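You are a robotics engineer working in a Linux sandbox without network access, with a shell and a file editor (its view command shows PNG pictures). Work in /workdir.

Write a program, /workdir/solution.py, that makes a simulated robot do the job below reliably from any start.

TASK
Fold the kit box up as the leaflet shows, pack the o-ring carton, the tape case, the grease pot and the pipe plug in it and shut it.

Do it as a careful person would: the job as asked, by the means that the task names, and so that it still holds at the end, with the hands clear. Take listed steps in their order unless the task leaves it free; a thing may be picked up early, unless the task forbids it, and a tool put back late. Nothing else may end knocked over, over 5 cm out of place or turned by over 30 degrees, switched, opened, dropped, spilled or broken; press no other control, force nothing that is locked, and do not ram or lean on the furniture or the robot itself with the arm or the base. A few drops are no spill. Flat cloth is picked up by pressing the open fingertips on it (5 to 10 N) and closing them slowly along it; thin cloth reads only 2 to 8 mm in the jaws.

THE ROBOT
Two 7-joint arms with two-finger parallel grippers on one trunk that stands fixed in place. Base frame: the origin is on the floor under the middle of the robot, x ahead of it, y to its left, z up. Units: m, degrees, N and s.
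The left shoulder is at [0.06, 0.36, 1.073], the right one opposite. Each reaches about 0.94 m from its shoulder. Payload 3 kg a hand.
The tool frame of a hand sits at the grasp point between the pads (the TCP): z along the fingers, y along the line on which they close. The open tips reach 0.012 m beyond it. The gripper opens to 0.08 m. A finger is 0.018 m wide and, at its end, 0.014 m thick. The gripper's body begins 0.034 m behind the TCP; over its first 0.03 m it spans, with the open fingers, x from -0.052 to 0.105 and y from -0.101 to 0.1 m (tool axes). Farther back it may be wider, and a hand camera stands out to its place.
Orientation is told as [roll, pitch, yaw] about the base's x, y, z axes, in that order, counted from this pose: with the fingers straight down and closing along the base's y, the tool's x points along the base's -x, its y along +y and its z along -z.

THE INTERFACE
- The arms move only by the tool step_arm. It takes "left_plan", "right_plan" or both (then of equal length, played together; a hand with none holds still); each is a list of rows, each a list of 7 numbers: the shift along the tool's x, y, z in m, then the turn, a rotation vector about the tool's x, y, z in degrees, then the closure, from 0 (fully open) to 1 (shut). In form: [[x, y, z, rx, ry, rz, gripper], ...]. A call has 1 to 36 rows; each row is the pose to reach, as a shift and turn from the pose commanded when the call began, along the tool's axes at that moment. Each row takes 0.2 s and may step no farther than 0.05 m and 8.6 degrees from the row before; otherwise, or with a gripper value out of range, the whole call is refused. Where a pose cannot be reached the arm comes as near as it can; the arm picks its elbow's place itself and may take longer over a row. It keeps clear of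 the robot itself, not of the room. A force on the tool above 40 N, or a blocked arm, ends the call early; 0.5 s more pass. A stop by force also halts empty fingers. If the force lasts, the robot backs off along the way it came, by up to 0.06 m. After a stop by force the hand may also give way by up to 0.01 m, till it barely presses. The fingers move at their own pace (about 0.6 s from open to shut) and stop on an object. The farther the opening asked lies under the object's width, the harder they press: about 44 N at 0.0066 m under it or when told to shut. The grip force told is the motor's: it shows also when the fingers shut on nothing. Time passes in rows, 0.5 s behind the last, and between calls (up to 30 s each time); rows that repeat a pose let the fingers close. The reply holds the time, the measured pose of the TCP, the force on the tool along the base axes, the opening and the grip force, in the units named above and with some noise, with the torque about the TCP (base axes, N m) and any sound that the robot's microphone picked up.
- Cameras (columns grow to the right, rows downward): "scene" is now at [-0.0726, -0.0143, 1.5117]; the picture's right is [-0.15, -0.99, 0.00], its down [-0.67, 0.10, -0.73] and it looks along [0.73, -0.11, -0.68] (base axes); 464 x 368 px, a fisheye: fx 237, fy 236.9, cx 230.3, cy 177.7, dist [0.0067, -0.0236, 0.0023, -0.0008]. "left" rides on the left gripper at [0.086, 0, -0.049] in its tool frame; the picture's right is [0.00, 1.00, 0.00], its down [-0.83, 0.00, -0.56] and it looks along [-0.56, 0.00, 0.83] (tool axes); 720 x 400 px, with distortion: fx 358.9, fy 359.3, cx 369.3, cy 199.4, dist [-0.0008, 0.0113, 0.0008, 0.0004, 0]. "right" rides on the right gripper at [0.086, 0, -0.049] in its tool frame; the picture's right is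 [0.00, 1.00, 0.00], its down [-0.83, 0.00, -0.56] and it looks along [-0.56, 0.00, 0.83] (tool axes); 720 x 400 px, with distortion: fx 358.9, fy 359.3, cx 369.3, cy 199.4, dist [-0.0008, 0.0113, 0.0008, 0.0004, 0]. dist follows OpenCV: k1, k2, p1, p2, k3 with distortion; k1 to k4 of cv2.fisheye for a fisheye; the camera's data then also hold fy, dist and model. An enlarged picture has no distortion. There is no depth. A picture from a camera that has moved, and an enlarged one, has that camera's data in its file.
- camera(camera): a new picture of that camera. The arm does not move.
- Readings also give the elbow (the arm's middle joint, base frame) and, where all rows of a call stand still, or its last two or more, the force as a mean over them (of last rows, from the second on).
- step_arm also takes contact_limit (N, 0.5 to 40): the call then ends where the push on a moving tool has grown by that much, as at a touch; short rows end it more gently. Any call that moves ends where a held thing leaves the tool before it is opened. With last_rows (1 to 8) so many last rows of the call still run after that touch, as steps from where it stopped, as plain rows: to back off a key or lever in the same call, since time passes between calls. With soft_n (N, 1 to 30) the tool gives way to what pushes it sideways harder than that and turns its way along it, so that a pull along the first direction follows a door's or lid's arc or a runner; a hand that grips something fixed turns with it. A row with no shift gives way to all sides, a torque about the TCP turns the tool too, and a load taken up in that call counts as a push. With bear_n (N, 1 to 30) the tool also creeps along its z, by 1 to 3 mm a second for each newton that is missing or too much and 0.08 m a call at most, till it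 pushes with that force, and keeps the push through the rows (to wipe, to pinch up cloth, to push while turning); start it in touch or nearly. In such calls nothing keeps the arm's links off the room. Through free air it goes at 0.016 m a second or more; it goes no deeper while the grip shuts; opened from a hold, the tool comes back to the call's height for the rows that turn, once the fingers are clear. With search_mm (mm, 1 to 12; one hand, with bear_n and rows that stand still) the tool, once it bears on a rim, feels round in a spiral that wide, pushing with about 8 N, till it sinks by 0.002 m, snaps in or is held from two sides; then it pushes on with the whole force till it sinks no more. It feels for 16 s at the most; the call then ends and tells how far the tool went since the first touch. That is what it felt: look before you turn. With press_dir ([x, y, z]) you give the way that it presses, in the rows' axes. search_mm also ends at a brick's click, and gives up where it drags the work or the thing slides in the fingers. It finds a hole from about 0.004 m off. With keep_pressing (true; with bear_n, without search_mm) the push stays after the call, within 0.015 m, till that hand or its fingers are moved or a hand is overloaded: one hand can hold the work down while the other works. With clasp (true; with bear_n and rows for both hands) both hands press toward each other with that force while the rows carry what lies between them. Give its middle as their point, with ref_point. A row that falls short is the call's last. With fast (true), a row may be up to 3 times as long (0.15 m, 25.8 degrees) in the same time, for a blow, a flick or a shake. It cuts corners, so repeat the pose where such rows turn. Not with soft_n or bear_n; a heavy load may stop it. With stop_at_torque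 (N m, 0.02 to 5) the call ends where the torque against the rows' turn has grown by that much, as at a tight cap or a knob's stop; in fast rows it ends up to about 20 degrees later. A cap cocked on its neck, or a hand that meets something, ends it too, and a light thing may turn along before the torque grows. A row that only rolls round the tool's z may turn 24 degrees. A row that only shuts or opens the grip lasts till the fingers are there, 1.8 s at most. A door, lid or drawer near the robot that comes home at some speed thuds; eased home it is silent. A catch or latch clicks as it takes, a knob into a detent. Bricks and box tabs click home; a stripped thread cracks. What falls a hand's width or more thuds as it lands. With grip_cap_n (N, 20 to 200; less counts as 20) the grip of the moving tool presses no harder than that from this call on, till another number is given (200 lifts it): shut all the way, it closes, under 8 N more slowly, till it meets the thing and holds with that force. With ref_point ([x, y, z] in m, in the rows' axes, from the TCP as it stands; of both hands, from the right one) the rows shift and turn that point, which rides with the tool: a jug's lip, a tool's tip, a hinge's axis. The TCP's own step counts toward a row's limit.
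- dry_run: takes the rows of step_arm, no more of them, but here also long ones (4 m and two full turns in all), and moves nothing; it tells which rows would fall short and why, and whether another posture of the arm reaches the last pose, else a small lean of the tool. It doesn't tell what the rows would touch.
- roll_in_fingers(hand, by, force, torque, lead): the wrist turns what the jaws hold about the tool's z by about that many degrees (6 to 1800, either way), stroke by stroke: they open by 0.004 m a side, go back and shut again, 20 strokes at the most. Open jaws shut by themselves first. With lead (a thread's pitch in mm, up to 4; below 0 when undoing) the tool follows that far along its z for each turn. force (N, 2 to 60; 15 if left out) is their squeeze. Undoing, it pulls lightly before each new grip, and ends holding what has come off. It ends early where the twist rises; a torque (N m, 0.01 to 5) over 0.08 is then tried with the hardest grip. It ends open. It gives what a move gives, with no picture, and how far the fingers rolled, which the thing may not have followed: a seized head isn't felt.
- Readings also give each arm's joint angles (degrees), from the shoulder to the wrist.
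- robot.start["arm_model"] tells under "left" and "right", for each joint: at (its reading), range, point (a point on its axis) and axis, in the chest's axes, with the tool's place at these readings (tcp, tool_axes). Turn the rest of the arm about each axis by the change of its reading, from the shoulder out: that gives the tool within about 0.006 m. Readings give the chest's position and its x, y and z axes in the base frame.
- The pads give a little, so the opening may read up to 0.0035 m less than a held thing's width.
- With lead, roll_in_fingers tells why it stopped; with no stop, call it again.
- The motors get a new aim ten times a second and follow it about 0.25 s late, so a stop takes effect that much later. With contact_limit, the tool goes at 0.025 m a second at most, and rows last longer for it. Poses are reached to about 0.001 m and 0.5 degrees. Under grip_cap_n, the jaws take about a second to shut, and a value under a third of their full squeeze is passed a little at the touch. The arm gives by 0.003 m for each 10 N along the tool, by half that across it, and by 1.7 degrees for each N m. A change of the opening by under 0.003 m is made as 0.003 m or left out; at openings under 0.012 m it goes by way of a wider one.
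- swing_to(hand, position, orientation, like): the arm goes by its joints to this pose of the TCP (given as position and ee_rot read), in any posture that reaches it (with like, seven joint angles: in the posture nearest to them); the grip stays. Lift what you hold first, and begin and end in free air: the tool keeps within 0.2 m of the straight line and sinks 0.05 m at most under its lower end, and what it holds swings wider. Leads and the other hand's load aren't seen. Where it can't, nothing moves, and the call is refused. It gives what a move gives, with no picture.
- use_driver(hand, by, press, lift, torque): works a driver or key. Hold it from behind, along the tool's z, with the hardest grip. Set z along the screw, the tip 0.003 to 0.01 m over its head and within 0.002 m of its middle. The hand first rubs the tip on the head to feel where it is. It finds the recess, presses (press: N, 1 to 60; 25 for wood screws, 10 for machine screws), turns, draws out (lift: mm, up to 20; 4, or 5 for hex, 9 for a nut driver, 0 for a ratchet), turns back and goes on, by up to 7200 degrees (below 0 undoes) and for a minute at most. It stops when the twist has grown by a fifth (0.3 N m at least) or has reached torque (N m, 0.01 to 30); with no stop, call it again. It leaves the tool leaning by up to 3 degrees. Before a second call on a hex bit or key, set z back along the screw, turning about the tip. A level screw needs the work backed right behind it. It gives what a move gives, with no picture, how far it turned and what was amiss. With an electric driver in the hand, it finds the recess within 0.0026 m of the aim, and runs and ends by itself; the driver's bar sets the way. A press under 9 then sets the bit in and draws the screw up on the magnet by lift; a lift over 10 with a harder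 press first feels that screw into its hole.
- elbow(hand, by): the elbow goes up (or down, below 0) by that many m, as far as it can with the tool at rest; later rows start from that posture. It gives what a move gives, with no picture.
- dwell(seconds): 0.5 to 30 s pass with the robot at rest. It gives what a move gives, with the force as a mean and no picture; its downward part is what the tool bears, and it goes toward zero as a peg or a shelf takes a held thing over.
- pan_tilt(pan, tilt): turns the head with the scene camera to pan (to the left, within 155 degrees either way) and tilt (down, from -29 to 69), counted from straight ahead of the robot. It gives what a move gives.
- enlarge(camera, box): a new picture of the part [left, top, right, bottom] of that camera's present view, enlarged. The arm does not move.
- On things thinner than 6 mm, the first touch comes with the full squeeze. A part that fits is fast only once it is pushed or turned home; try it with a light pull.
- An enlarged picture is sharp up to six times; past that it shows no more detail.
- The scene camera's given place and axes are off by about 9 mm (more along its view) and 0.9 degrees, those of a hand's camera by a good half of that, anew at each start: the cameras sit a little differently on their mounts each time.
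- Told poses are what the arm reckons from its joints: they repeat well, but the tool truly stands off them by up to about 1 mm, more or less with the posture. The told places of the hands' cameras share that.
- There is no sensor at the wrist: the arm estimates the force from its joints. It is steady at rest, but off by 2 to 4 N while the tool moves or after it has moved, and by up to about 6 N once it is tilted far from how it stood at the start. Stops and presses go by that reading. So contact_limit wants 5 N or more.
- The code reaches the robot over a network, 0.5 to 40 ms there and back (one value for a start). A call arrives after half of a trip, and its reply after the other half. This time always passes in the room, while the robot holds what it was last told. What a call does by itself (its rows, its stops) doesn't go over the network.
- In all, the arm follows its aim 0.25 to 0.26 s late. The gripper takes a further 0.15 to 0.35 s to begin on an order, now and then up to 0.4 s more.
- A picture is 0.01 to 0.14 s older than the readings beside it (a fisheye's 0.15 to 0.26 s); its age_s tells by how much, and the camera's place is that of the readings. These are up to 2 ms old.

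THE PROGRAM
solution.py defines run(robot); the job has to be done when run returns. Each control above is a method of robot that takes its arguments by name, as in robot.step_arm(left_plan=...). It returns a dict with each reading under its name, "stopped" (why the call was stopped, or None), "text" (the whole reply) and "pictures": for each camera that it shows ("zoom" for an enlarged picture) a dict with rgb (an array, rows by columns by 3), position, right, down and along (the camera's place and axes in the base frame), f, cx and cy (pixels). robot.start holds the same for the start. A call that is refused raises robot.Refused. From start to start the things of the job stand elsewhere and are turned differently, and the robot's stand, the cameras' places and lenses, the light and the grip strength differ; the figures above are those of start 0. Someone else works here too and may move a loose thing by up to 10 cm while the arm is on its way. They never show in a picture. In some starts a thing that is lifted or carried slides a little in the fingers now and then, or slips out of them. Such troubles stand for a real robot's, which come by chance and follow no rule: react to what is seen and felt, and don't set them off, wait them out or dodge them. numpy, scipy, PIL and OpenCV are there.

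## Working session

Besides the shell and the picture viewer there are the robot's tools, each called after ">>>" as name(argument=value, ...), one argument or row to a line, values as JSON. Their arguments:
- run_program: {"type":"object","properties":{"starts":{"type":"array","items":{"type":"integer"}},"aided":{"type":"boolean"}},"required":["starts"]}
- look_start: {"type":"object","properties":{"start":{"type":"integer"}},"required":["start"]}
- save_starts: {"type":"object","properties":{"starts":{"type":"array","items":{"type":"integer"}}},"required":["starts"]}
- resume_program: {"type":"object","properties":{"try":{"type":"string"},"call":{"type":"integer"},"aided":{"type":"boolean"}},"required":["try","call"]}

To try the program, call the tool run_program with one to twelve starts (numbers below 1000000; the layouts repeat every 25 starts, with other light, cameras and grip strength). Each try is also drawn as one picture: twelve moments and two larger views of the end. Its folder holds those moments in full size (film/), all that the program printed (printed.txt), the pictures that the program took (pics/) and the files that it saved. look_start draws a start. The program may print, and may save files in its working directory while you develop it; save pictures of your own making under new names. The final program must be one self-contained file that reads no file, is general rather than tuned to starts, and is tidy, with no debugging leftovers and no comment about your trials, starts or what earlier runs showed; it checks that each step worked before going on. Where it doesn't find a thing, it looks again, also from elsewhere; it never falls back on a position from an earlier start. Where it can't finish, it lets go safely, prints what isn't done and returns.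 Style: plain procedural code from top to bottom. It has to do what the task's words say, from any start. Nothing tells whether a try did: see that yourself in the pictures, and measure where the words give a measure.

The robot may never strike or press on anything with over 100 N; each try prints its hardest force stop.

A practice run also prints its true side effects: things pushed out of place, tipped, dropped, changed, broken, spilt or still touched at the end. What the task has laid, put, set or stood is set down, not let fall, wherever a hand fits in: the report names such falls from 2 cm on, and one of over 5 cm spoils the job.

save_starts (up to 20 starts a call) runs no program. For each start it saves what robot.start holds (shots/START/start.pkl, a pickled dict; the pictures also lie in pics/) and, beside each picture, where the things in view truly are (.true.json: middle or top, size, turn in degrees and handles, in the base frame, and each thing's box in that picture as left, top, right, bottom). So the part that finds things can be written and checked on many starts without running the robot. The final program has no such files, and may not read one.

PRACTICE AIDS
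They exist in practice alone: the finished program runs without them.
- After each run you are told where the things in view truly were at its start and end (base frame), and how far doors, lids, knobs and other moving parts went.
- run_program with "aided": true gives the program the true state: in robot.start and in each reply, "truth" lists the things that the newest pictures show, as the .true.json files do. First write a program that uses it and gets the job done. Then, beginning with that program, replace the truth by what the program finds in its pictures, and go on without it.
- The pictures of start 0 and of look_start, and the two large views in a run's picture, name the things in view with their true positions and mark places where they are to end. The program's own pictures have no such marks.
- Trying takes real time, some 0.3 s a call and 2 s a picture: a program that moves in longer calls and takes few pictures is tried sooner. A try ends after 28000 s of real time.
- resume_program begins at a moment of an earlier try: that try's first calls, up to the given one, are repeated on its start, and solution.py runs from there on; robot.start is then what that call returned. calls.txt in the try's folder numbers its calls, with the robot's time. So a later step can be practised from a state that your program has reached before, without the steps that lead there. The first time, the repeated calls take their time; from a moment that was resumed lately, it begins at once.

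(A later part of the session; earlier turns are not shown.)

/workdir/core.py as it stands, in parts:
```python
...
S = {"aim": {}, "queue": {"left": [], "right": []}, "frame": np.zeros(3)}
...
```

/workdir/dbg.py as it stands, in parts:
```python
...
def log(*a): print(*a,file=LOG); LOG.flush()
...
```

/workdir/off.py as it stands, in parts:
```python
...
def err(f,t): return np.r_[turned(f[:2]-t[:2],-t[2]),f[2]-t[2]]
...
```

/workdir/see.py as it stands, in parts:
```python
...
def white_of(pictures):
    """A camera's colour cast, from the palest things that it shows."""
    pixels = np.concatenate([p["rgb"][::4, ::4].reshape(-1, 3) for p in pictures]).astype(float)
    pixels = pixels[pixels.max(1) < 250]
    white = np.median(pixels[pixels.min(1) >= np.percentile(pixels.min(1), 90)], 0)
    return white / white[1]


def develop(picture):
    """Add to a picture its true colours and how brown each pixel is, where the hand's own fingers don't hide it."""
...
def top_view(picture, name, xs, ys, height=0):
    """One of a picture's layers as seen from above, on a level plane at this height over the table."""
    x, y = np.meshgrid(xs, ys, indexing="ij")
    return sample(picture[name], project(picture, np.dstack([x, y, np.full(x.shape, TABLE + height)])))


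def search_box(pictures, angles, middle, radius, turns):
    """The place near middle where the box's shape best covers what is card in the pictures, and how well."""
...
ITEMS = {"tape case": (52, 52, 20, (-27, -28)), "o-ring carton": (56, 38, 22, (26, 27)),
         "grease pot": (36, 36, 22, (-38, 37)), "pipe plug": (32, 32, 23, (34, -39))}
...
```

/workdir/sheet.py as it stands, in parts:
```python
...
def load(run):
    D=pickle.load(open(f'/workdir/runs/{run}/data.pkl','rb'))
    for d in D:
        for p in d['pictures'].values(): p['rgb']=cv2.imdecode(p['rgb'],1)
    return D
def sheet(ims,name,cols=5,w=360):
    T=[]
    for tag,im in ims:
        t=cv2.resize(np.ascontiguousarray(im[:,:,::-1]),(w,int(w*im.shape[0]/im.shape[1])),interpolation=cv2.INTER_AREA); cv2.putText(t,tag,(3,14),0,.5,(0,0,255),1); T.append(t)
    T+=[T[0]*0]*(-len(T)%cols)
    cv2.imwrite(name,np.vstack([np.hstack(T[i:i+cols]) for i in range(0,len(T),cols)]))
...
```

```bash
cd /workdir && ls runs | tail -12 && sed -E 's/ q\[[^]]*\]//g; s/\[ +/[/g; s/ +/ /g; s/\. / /g; s/\.\]/]/g' runs/055_start3/log.txt | cut -c1-200; ls runs/055_start3; cat runs/055_start3/printed.txt | tail -20; cat clash.py; cat kin.py
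```

```text
052_start21
052_start22
052_start3
052_start4
052_start5
053_start4
054_start4
055_start11
055_start22
055_start3
055_start4
055_start5
#1 view a t=4 L[-200.2 -0.6 200.4] F[1 -1 0] g79.9 R[80.3 -0.5 199.8] F[1 -1 -0] g79.9 | box[-0 -0 1] y-0 t0
#4 view b t=6 L[-200.1 -0 99.5] F[0 -2 1] g79.9 R[40.1 -0.3 99.9] F[1 -0 0] g79.9 | box[-0 0 1] y-0 t0
off [-39.7 -32.6] -26.1
#7 dragged t=12 L[-219.4 61.4 100.3] F[1 -1 1] g79.9 R[-9.8 -56.8 99.7] F[2 -1 -1] g79.9 | box[-32 -22 2] y-18 t0
off [-4.6 -12.6] -7.9
#10 dragged t=16 L[-203.2 16.8 99.8] F[0 0 -1] g79.9 R[34.7 -20.4 99.4] F[2 0 1] g79.9 | box[-4 -7 2] y-5 t0
off [-0.4 -5.5] -3.3
#13 dragged t=20 L[-200.5 7.1 100.4] F[0 0 -0] g79.9 R[39.3 -9.3 99.8] F[2 1 0] g79.9 | box[-0 -3 1] y-1 t0
off [-0.1 -2.2] -1.5
#16 above t=23 L[-26.2 99.8 84.7] F[1 -1 0] g79.9 R[26.6 -42.3 84.8] F[1 0 2] g60.0 | box[-0 1 1] y1 t0
#19 held t=26 R[26.5 -42 4.4] F[-1 -4 18] g60.0 | box[0 1 1] y1 t0
#23 done t=49 L[-25.8 115.5 85.2] F[0 -2 0] g0.0 R[25.6 -42.3 84.9] F[-1 -0 -1] g60.0 | RBE=-28 RFE=-31 RS=86 box[-0 -1 2] y0 t0
#27 above t=54 L[-26.2 39.5 85.2] F[0 0 2] g59.8 R[31.9 -100.7 84.5] F[2 1 1] g79.9 | box[0 -0 2] y0 t0
#30 held t=57 L[-25.4 39.5 5.7] F[-3 -1 16] g59.8 | box[0 -0 1] y0 t0
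#34 done t=79 L[-27 39.7 84.6] F[1 -1 -1] g59.8 R[32 -116.3 84.7] F[1 -1 1] g0.0 | LBE=-29 LFE=-26 LS=86 box[1 3 2] y0 t0
#37 ears t=82 L[-235.3 0.2 85.4] F[1 0 0] g79.7 R[95 -103.2 71.4] F[3 0 0] g36.0 | box[0 0 2] y-0 t0
#44 ears done t=117 L[-235.7 0.4 85.4] F[-0 -1 -1] g79.7 R[70.6 -0.2 120 ] F[1 -1 1] g79.9 | LFE=85 LS=86 RFE=86 RS=77 box[1 0 2] y-0 t0
#48 front t=121 L[-35.2 90.5 85.8] F[1 -1 1] g43.7 R[203.5 -45 84.4] F[2 -1 -1] g0.0 | LBE=85 RBE=85 box[0 0 2] y-0 t0
#51 pitched t=124 L[-39.1 86.5 30.2] F[1 -1 2] g2.9 R[203.7 -45.9 14.1] F[1 -0 0] g0.0 | BW=7 RS=90 box[-1 0 12] y1 t8
#54 upright t=128 L[-35.1 85.8 24.3] F[-2 -1 2] g2.9 R[92.5 -45.8 92.8] F[2 1 -1] g0.0 | FW=82 IW=6 LFE=89 LS=85 RFE=89 RS=91 WT=7 box[-1 -1 4] y-0 t1
#57 straddle t=134 R[70.4 -44.6 8.9] F[-1 0 4] g36.5 | FW=90 IW=58 LFE=91 LS=90 RS=90 WT=98 box[1 -1 2] y1 t0
#58 pinch t=139 L[-150.2 69.8 100.4] F[-0 -0 1] g79.9 R[72.5 -44.9 10.3] F[3 -0 1] g17.0 | FW=89 IW=93 LFE=90 LS=88 WT=76 box[3 0 3] y1 t1
#59 pinch t=144 R[72.7 -45.3 9.5] F[1 -0 -0] g9.4 | FW=90 IW=107 WT=73 box[-1 0 2] y1 t0
 ! 60 heard: click, click
#60 borne t=147 R[73.5 -43.3 5.2] F[-3 -7 28] g9.4 | IW=94 WT=86 box[-0 1 2] y1 t0
#61 seated t=151 R[73.9 -43.3 4.7] F[-2 -4 24] g14.4 | IW=89 WT=90 box[-0 1 2] y1 t0
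#62 front done t=158 R[132.4 -45.6 85 ] F[1 -0 0] g35.5 | IW=90 WT=90 box[61 1 2] y-0 t0
#64 above t=160 L[-230.1 88 85.1] F[-0 -1 -0] g79.9 R[-175.5 -50.6 85 ] F[1 -1 0] g49.7 | RS=89 box[0 -0 2] y-0 t0
#67 held t=163 R[-174.3 -49.8 4.3] F[1 -5 20] g49.4 | box[-0 1 2] y-0 t0
#71 done t=185 L[-230.2 111.4 84.9] F[1 -1 -0] g0.0 R[-174.6 -50.5 84.7] F[3 -1 1] g49.7 | RLW=93 box[0 1 2] y1 t0
#74 above t=188 L[-228.8 44.9 85 ] F[-1 -1 0] g40.1 R[-183.1 -87.6 84.8] F[1 -0 0] g79.7 | box[1 -0 2] y0 t0
#77 held t=191 L[-228.6 44.8 5.4] F[-5 -1 21] g40.1 | box[0 -0 2] y0 t0
#81 done t=214 L[-229.1 44.9 84.8] F[-1 -1 -0] g40.1 R[-183.2 -111.5 84.6] F[0 -0 0] g0.0 | LLW=96 box[1 3 2] y0 t0
#84 above t=215 L[-273.9 40.2 84.7] F[1 -0 1] g79.9 R[-147.2 -54.1 84.5] F[2 0 -0] g79.9 | box[-0 0 2] y-0 t0
#87 held t=218 R[-147.8 -53.6 3.4] F[-1 -5 19] g79.7 | box[1 1 2] y-0 t0
#90 flap pried t=226 L[-249 40.1 31.2] F[-10 0 6] g79.9 R[-144.7 -52.7 3.4] F[6 -6 28] g79.7 | LF=50 box[4 -2 2] y-1 t0
#92 flap done t=232 L[-241.9 40.1 84.4] F[-0 -1 0] g79.9 R[-151.4 -55.1 85.5] F[1 0 1] g79.9 | LF=78 box[-0 -0 2] y-0 t0
#95 back t=235 L[-269.7 40.3 85.5] F[0 -0 0] g43.9 R[44.9 -86.8 84.7] F[1 -0 -1] g36.0 | box[1 -0 2] y-0 t0
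#98 flap held t=239 L[-269.2 39.6 21.1] F[1 -0 0] g2.9 R[45.3 -86.7 25.7] F[1 -1 -2] g2.9 | LF=85 box[0 -0 2] y-0 t0
#99 lifted t=244 L[-139.7 39.7 209.5] F[-3 -2 3] g2.9 R[-14.4 -87.1 25.8] F[1 -1 0] g2.9 | LBE=89 lid=12 LF=32 box[-60 0 2] y-0 t0
#101 upright t=258 L[-65 -110.1 84.2] F[-4 -0 2] g79.9 R[46.2 -87.2 25.7] F[4 -0 -2] g2.9 | BW=91 LBE=90 lid=27 LF=67 box[2 -0 2] y-0 t0
#102 open t=264 L[-223.5 -110 79.3] F[1 -0 1] g79.9 R[70.3 -0.4 120.1] F[0 -2 0] g79.9 | LBE=86 lid=10 box[0 -0 1] y-0 t0
#105 tray t=266 R[288.6 -46.5 190.1] F[0 -0 0] g79.9 | BW=41 box[0 0 1] y-1 t0
#107 over tape case t=267 R[382.5 24.6 84.7] F[3 -0 -0] g73.9 | box[0 0 1] y-1 t0
#109 gripped t=271 R[385.7 26.6 10.3] F[1 0 -1] g50.9 | box[0 0 1] y-1 t0
#110 over box t=275 R[-24.1 -27.2 95.9] F[1 1 -2] g50.9 | box[0 0 1] y-1 t0
 STOP 113 stopped in row 6 (right hand): the force on the tool changed by as much as was asked; the commanded pose now lies on the row's line, as far along as the tool got
#113 down t=278 R[-23.7 -25.9 11.1] F[1 0 1] g50.9 | box[0 0 1] y-1 t0
#114 placed t=281 R[-23.9 -27.2 95.8] F[2 1 -2] g61.0 | box[0 0 1] y-1 t0
tape case [-23.6 -25.6 13 ] 0 -40.507220088528115
#115 over o-ring carton t=283 R[292.8 33.3 85.7] F[1 -1 1] g61.0 | box[0 0 1] y-1 t0
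#117 gripped t=287 R[292.4 33.7 11 ] F[2 -1 1] g36.5 | box[0 0 1] y-1 t0
#118 over box t=290 R[28.9 25.8 96.5] F[2 -1 -0] g36.5 | box[0 0 1] y-1 t0
 STOP 121 stopped in row 6 (right hand): the force on the tool changed by as much as was asked; the commanded pose now lies on the row's line, as far along as the tool got
#121 down t=294 R[29 26.5 10.4] F[1 -1 1] g36.5 | box[0 0 1] y-1 t0
#122 placed t=296 R[28.8 26.2 96 ] F[2 -0 -1] g46.6 | box[0 0 1] y-1 t0
o-ring carton [29 26.6 14 ] 0 -0.5072200885281148
#123 over grease pot t=298 R[287.8 -48.7 85.9] F[2 -2 2] g57.6 | box[0 0 1] y-1 t0
#125 gripped t=302 R[287.6 -48.3 11.7] F[1 -1 0] g34.8 | box[0 0 1] y-1 t0
#126 over box t=305 R[33.9 -37.2 95.6] F[1 -1 1] g34.8 | box[0 0 1] y-1 t0
 STOP 129 stopped in row 6 (right hand): the force on the tool changed by as much as was asked; the commanded pose now lies on the row's line, as far along as the tool got
#129 down t=308 R[33.9 -35.6 10.7] F[2 1 1] g34.8 | box[0 0 1] y-1 t0
#130 placed t=311 R[34.3 -35.9 95.7] F[1 0 1] g44.9 | box[0 0 1] y-1 t0
grease pot [33.3 -35.8 14 ] 0 -39.507220088528115
#131 over pipe plug t=313 R[380.2 -54.7 84.2] F[0 -0 2] g54.0 | box[0 0 1] y-1 t0
#133 gripped t=317 R[380.5 -54.4 10.1] F[1 -0 1] g31.2 | box[0 0 1] y-1 t0
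#134 over box t=322 R[-32 37.3 95.9] F[0 -0 0] g31.2 | box[0 0 1] y-1 t0
 STOP 137 stopped in row 6 (right hand): the force on the tool changed by as much as was asked; the commanded pose now lies on the row's line, as far along as the tool got
#137 down t=325 R[-32 37.9 9.5] F[2 -1 -0] g31.2 | box[0 0 1] y-1 t0
#138 placed t=328 R[-31.6 36.6 96 ] F[1 -1 0] g41.3 | box[0 0 1] y-1 t0
pipe plug [-32.8 37.8 14 ] 0 -20.507220088528115
#139 packed t=329 R[70.3 -0.7 120 ] F[-1 -1 0] g79.9 | box[0 0 1] y-1 t0
#141 lid 70 t=335 L[-5.5 -110.1 77.6] F[-1 -1 2] g79.9 R[88.4 -110.6 37.6] F[3 -0 -0] g79.9 | BW=90 LBE=90 lid=69 box[1 -0 1] y1 t0
#142 tucked t=340 L[-2.3 -110.2 64.8] F[-1 -1 2] g79.9 R[76.5 9.2 56.7] F[3 -2 -0] g79.9 | lid=81 LF=96 box[1 -0 1] y1 t0
#143 home t=347 L[0.2 -110.3 49.6] F[-3 0 14] g79.9 R[112 9.5 65.4] F[2 -1 -1] g79.9 | lid=92 LF=88 box[1 -0 1] y1 t0
#144 clear t=350 L[-170.1 -0.6 129.8] F[1 1 0] g79.9 R[129.9 -1 99.9] F[1 0 0] g79.9 | BW=87 RBE=89 box[1 -0 1] y1 t0
real 840
calls.txt
data.pkl
film
film.png
joints.txt
log.txt
pics
printed.txt
solution.py
states.txt
# offline hand-hand clearance
import numpy as np
def cloud(gap):
    P=[]
    def box(x0,x1,y0,y1,h0,h1,s=8):
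        g=np.stack(np.meshgrid(*[np.linspace(a,b,max(2,int((b-a)/s)+1)) for a,b in((x0,x1),(y0,y1),(h0,h1))],indexing='ij'),-1)
        m=np.ones(g.shape[:3],bool); m[1:-1,1:-1,1:-1]=False; P.append(g[m])
    for s in(1,-1):
        a,b=sorted((s*gap/2,s*(gap/2+14))); box(-9,9,a,b,0,23)
        a,b=sorted((s*gap/2,s*(gap/2+24))); box(-10,10,a,b,23,46)
    box(-24,24,-101,101,46,70); box(-32,32,-101,101,70,120)
    box(-52,-28,-15,15,46,96); box(24,105,-24,24,49,105)
    t=np.radians(np.arange(0,360,12))
    for h in range(120,260,10): P.append(np.c_[48*np.cos(t),48*np.sin(t),t*0+h])
    return np.concatenate(P)
def world(p,tool):
    tcp,A=tool(p); c=cloud(p[6]); return tcp*1000+np.c_[c[:,0],c[:,1],12-c[:,2]]@A.T
def clearance(pl,pr,tool):
    if np.hypot(*(pl[:2]-pr[:2]))>330: return 99
    from scipy.spatial import cKDTree
    return cKDTree(world(pl,tool)).query(world(pr,tool),distance_upper_bound=99)[0].min().clip(0,99)
import numpy as np, pickle
from scipy.spatial.transform import Rotation as Rot
AM=pickle.load(open('/workdir/shots/15/start.pkl','rb'))['arm_model']
CH=np.array([0,0,1.073])
def fk(h,q):
    m=AM[h]; R=np.eye(3); t=np.zeros(3); P=[];A=[]
    for i in range(7):
        a=R@np.array(m['axis'][i]); a/=np.linalg.norm(a); p=R@np.array(m['point'][i])+t
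        P.append(p+CH);A.append(a)
        Q=Rot.from_rotvec(a*np.radians(q[i]-m['at'][i])).as_matrix()
        R=Q@R; t=Q@(t-p)+p
    return R@np.array(m['tcp'])+t+CH, R@np.array(m['tool_axes']).T, np.array(P), np.array(A)
def ik(h,q,p,Rg,it=12,pull=0.0,q0=None):
    q=np.array(q,float); rng=np.array(AM[h]['range'])
    for _ in range(it):
        x,R,P,A=fk(h,q)
        e=np.r_[p-x,Rot.from_matrix(Rg@R.T).as_rotvec()*.3]
        J=np.r_[np.cross(A,x-P).T,A.T*.3]
        Ji=J.T@np.linalg.inv(J@J.T+1e-5*np.eye(6))
        dq=Ji@e
        if pull: dq+=(np.eye(7)-Ji@J)@np.radians(q0-q)*pull
        q=np.clip(q+np.degrees(dq)*min(1,.3/max(np.abs(dq).max(),1e-9)),rng[:,0],rng[:,1])
        if np.linalg.norm(e)<1e-4 and not pull: break
    x,R,P,A=fk(h,q)
    return q,np.linalg.norm(p-x)*1000,np.degrees(Rot.from_matrix(Rg@R.T).magnitude())
def segs(h,q):
    x,R,P,A=fk(h,q); return [P[1],P[3],P[5],P[6],x-R[:,2]*.1]
def gap(ql,qr):
    def pts(s): return np.concatenate([np.linspace(s[i],s[i+1],12) for i in range(1,4)])
    a,b=pts(segs('left',ql)),pts(segs('right',qr))
    return np.linalg.norm(a[:,None]-b[None],axis=2).min()*1000
```

View /workdir/start0/pics/000_scene.png

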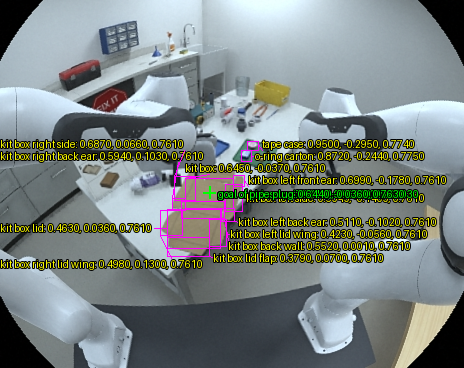

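```bash
cd /workdir && ls runs/055_start3/pics | wc -l; ls shots/3 shots/3/pics; python3 - <<'E'
import json,glob,pickle
f=sorted(glob.glob('shots/3/**/*scene*.true.json',recursive=True))[0]
d=json.load(open(f)); 
for t in (d if isinstance(d,list) else d['things']):
    if 'kit box ' not in t['name']: print(t)
s=pickle.load(open('shots/3/start.pkl','rb')); print(s.keys()); print({k:v for k,v in s['pictures']['scene'].items() if k!='rgb'})
E
tail -12 runs/055_start3/calls.txt | cut -c1-200; cat sheet.py
```

```text
132
shots/3:
pics
start.pkl

shots/3/pics:
000_left.json
000_left.png
000_left.true.json
000_right.json
000_right.png
000_right.true.json
000_scene.json
000_scene.png
000_scene.true.json
{'name': 'kit box', 'centre': [0.546, -0.146, 0.761], 'size': [0.173, 0.153, 0.003], 'yaw': 71.0, 'tilt': 0, 'foot_top_z': [0.76, 0.763], 'box': [130, 256, 178, 299]}
{'name': 'o-ring carton', 'centre': [0.79, -0.375, 0.775], 'size': [0.056, 0.038, 0.022], 'yaw': -46.0, 'tilt': 0, 'foot_top_z': [0.764, 0.786], 'box': [169, 217, 180, 229]}
{'name': 'tape case', 'centre': [0.853, -0.443, 0.774], 'size': [0.052, 0.052, 0.02], 'yaw': -46.0, 'tilt': 0, 'foot_top_z': [0.764, 0.784], 'box': [176, 207, 186, 217]}
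{'name': 'grease pot', 'centre': [0.73, -0.433, 0.775], 'size': [0.036, 0.036, 0.022], 'yaw': -46.0, 'tilt': 0, 'foot_top_z': [0.764, 0.786], 'box': [186, 222, 194, 229]}
{'name': 'pipe plug', 'centre': [0.794, -0.5, 0.775], 'size': [0.032, 0.032, 0.023], 'yaw': -31.0, 'tilt': 0, 'foot_top_z': [0.764, 0.787]}
{'name': 'clear check valve', 'centre': [0.653, 0.087, 0.791], 'size': [0.061, 0.061, 0.192], 'yaw': 21.0, 'tilt': 90, 'foot_top_z': [0.76, 0.821], 'box': [81, 263, 110, 291]}
{'name': 'outlet union nut', 'centre': [0.675, 0.03, 0.791], 'size': [0.061, 0.061, 0.029], 'yaw': 21.0, 'tilt': 90, 'foot_top_z': [0.76, 0.821], 'box': [98, 261, 113, 277]}
{'name': 'outlet tailpiece', 'centre': [0.682, 0.013, 0.791], 'size': [0.049, 0.049, 0.032], 'yaw': -159.0, 'tilt': 90, 'foot_top_z': [0.766, 0.815], 'box': [105, 260, 115, 270]}
{'name': 'inlet union nut', 'centre': [0.631, 0.144, 0.791], 'size': [0.061, 0.061, 0.029], 'yaw': -159.0, 'tilt': 90, 'foot_top_z': [0.76, 0.821], 'box': [77, 276, 92, 293]}
{'name': 'inlet tailpiece', 'centre': [0.625, 0.162, 0.791], 'size': [0.049, 0.049, 0.032], 'yaw': 21.0, 'tilt': 90, 'foot_top_z': [0.766, 0.815], 'box': [75, 282, 86, 294]}
dict_keys(['stopped', 'text', 't', 'left_position', 'left_ee_rot', 'left_contact_force', 'left_moment', 'left_grip_width', 'left_finger_force', 'left_joint angles', 'left_elbow', 'right_position', 'right_ee_rot', 'right_contact_force', 'right_moment', 'right_grip_width', 'right_finger_force', 'right_joint angles', 'right_elbow', 'chest position', 'chest axes', 'head pan, tilt', 'pictures', 'arm_model'])
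{'position': array([-0.0843, -0.0625,  1.5319]), 'right': array([-0.6165, -0.7873,  0.    ]), 'down': array([-0.4022,  0.315 , -0.8597]), 'along': array([ 0.6768, -0.53  , -0.5109]), 'f': 237.0, 'cx': 230.3, 'cy': 177.7, 'fy': 236.9, 'dist': array([ 0.0067, -0.0236,  0.0023, -0.0008]), 'model': 'fisheye', 'age_s': 0.212}
135 321.7 s camera
136 323.1 s step_arm
137 324.9 s step_arm
138 327.5 s step_arm
139 328.6 s step_arm
140 328.7 s camera
141 334.7 s step_arm
142 339.8 s step_arm
143 346.8 s step_arm
144 350.5 s step_arm
145 350.6 s camera
146 350.6 s camera
import pickle,sys,cv2,numpy as np
def load(run):
    D=pickle.load(open(f'/workdir/runs/{run}/data.pkl','rb'))
    for d in D:
        for p in d['pictures'].values(): p['rgb']=cv2.imdecode(p['rgb'],1)
    return D
def sheet(ims,name,cols=5,w=360):
    T=[]
    for tag,im in ims:
        t=cv2.resize(np.ascontiguousarray(im[:,:,::-1]),(w,int(w*im.shape[0]/im.shape[1])),interpolation=cv2.INTER_AREA); cv2.putText(t,tag,(3,14),0,.5,(0,0,255),1); T.append(t)
    T+=[T[0]*0]*(-len(T)%cols)
    cv2.imwrite(name,np.vstack([np.hstack(T[i:i+cols]) for i in range(0,len(T),cols)]))
if __name__=='__main__':
    D=load(sys.argv[1]); a,b=int(sys.argv[2]),int(sys.argv[3])
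    sheet([(f"{i} {d['tag']} {h[0]}",p['rgb'][::-1,::-1]) for i,d in enumerate(D) if a<=i<b for h,p in d['pictures'].items()],'v/t.png',6,320)
```

```bash
cd /workdir && cp see.py keep/see_055.py && cat > t.py <<'E'
from off import *
import json,glob
for st in range(25):
    s=pickle.load(open(f'shots/{st}/start.pkl','rb')); T={t['name']:t for t in (lambda d:d if isinstance(d,list) else d['things'])(json.load(open(f'shots/{st}/pics/000_scene.true.json')))}
    S['mount']={c:np.zeros(6) for c in s['pictures']}; S['white']={c:white_of([p]) for c,p in s['pictures'].items()}
    P={c:develop(dict(p,camera=c)) for c,p in s['pictures'].items()}
    t0=time.time(); f,q=search_box(list(P.values()),{},(550,0),300,range(-180,180,4)); dt=time.time()-t0
    k=T['kit box']; tf=np.r_[np.array(k['centre'][:2])*1000,k['yaw']-90]
    p=P['scene']; r,g,b=np.moveaxis(np.log(p['colour']+3),-1,0); p['green']=1.0*((g-r>.25)&(g-b>.1))
    xs,ys=np.arange(300,1100,5.),np.arange(-800,400,5.)
    m=cv2.blur(np.nan_to_num(top_view(p,'green',xs,ys,5)),(31,31)); i,j=np.unravel_index(m.argmax(),m.shape)
    it={n:np.array(T[n]['centre'][:2])*1000 for n in ITEMS if n in T}
    c=np.mean(list(it.values()),0) if it else np.zeros(2)
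    print(st,err(f,tf).round(),round(q,2),round(dt,1),'tray',(np.array([xs[i],ys[j]])-c).round(),m.max().round(2),len(it),[int(np.hypot(*(v-(60,-360)))) for v in it.values()], int(T['o-ring carton']['yaw']) if 'o-ring carton' in T else None)
E
python3 t.py
```

```text
0 [-11.  -3.   2.] 1.19 0.9 tray [-24. -20.] 0.57 4 [892, 820, 769, 847] -32
1 [-8.  1. -2.] 1.19 0.9 tray [-25. -11.] 0.58 4 [847, 775, 723, 801] -38
2 [25. -5.  0.] 1.03 0.9 tray [ -7. -55.] 0.6 4 [876, 816, 752, 818] -43
3 [-1. -4.  3.] 1.08 0.9 tray [-57.  -7.] 0.59 4 [797, 730, 673, 747] -46
4 [-6.  2.  1.] 1.43 0.9 tray [-36. -25.] 0.58 4 [894, 839, 772, 835] -45
5 [ 6.  4. -2.] 1.26 0.9 tray [-14. -24.] 0.58 4 [831, 767, 707, 777] -45
6 [4. 2. 0.] 1.15 0.9 tray [-45.  12.] 0.53 4 [857, 794, 733, 802] -43
7 [20. 15.  0.] 1.11 0.9 tray [  7. -23.] 0.57 4 [797, 732, 674, 746] -47
8 [-8. 16.  0.] 0.9 0.9 tray [-12. -22.] 0.47 3 [872, 802, 748] -34
9 [2. 6. 0.] 1.53 0.9 tray [-30. -26.] 0.52 4 [856, 796, 732, 797] -42
10 [4. 2. 0.] 1.39 0.9 tray [-19. -18.] 0.55 4 [835, 777, 712, 776] -42
11 [-20.  11.   2.] 1.2 0.9 tray [-39.  50.] 0.58 4 [782, 853, 801, 727] -132
12 [ 3. 13.  2.] 1.16 0.9 tray [-16. -24.] 0.57 4 [817, 758, 694, 759] -49
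13 [ 2. -6.  0.] 1.02 0.9 tray [  4. -19.] 0.61 4 [841, 798, 723, 772] -57
14 [ 5. -4.  0.] 1.48 0.9 tray [-27.  18.] 0.51 4 [875, 819, 753, 815] -45
15 [-3.  5.  1.] 1.3 0.9 tray [ -8. -13.] 0.59 4 [855, 794, 731, 797] -46
16 [-4.  1. -2.] 1.46 0.9 tray [-53. -27.] 0.51 4 [859, 803, 737, 798] -43
17 [1. 6. 0.] 1.42 0.9 tray [ 8. 26.] 0.55 4 [728, 790, 851, 793] 139
18 [ 2. -1. -3.] 1.25 0.9 tray [-40.  38.] 0.32 4 [884, 817, 761, 834] -35
19 [-1.  5.  1.] 1.12 0.9 tray [-39. -12.] 0.6 4 [884, 826, 761, 824] -44
20 [0. 0. 0.] 1.49 0.9 tray [-40. -19.] 0.64 4 [829, 789, 713, 759] -55
21 [ 1. -4. -3.] 1.42 0.9 tray [-18. -33.] 0.55 4 [869, 802, 745, 818] -39
22 [-8. -4.  2.] 1.27 0.9 tray [-18.  -4.] 0.51 4 [707, 648, 720, 771] 51
23 [-2.  3.  0.] 1.34 0.9 tray [ 4. 26.] 0.54 4 [732, 770, 845, 809] 122
24 [2. 8. 0.] 1.43 0.9 tray [-12. -21.] 0.59 4 [864, 815, 744, 799] -47
```

```bash
cd /workdir && python3 - <<'E'
from sheet import *
ims=[]
for r in ('055_start4','055_start22'):
    D=load(r)
    ims+=[(d['tag'],d['pictures']['right']['rgb'][::-1,::-1]) for d in D if d['tag'] in('tray','tape case','packed')]
sheet(ims,'v/t.png',3,480)
E
```

```text
(no output)
```

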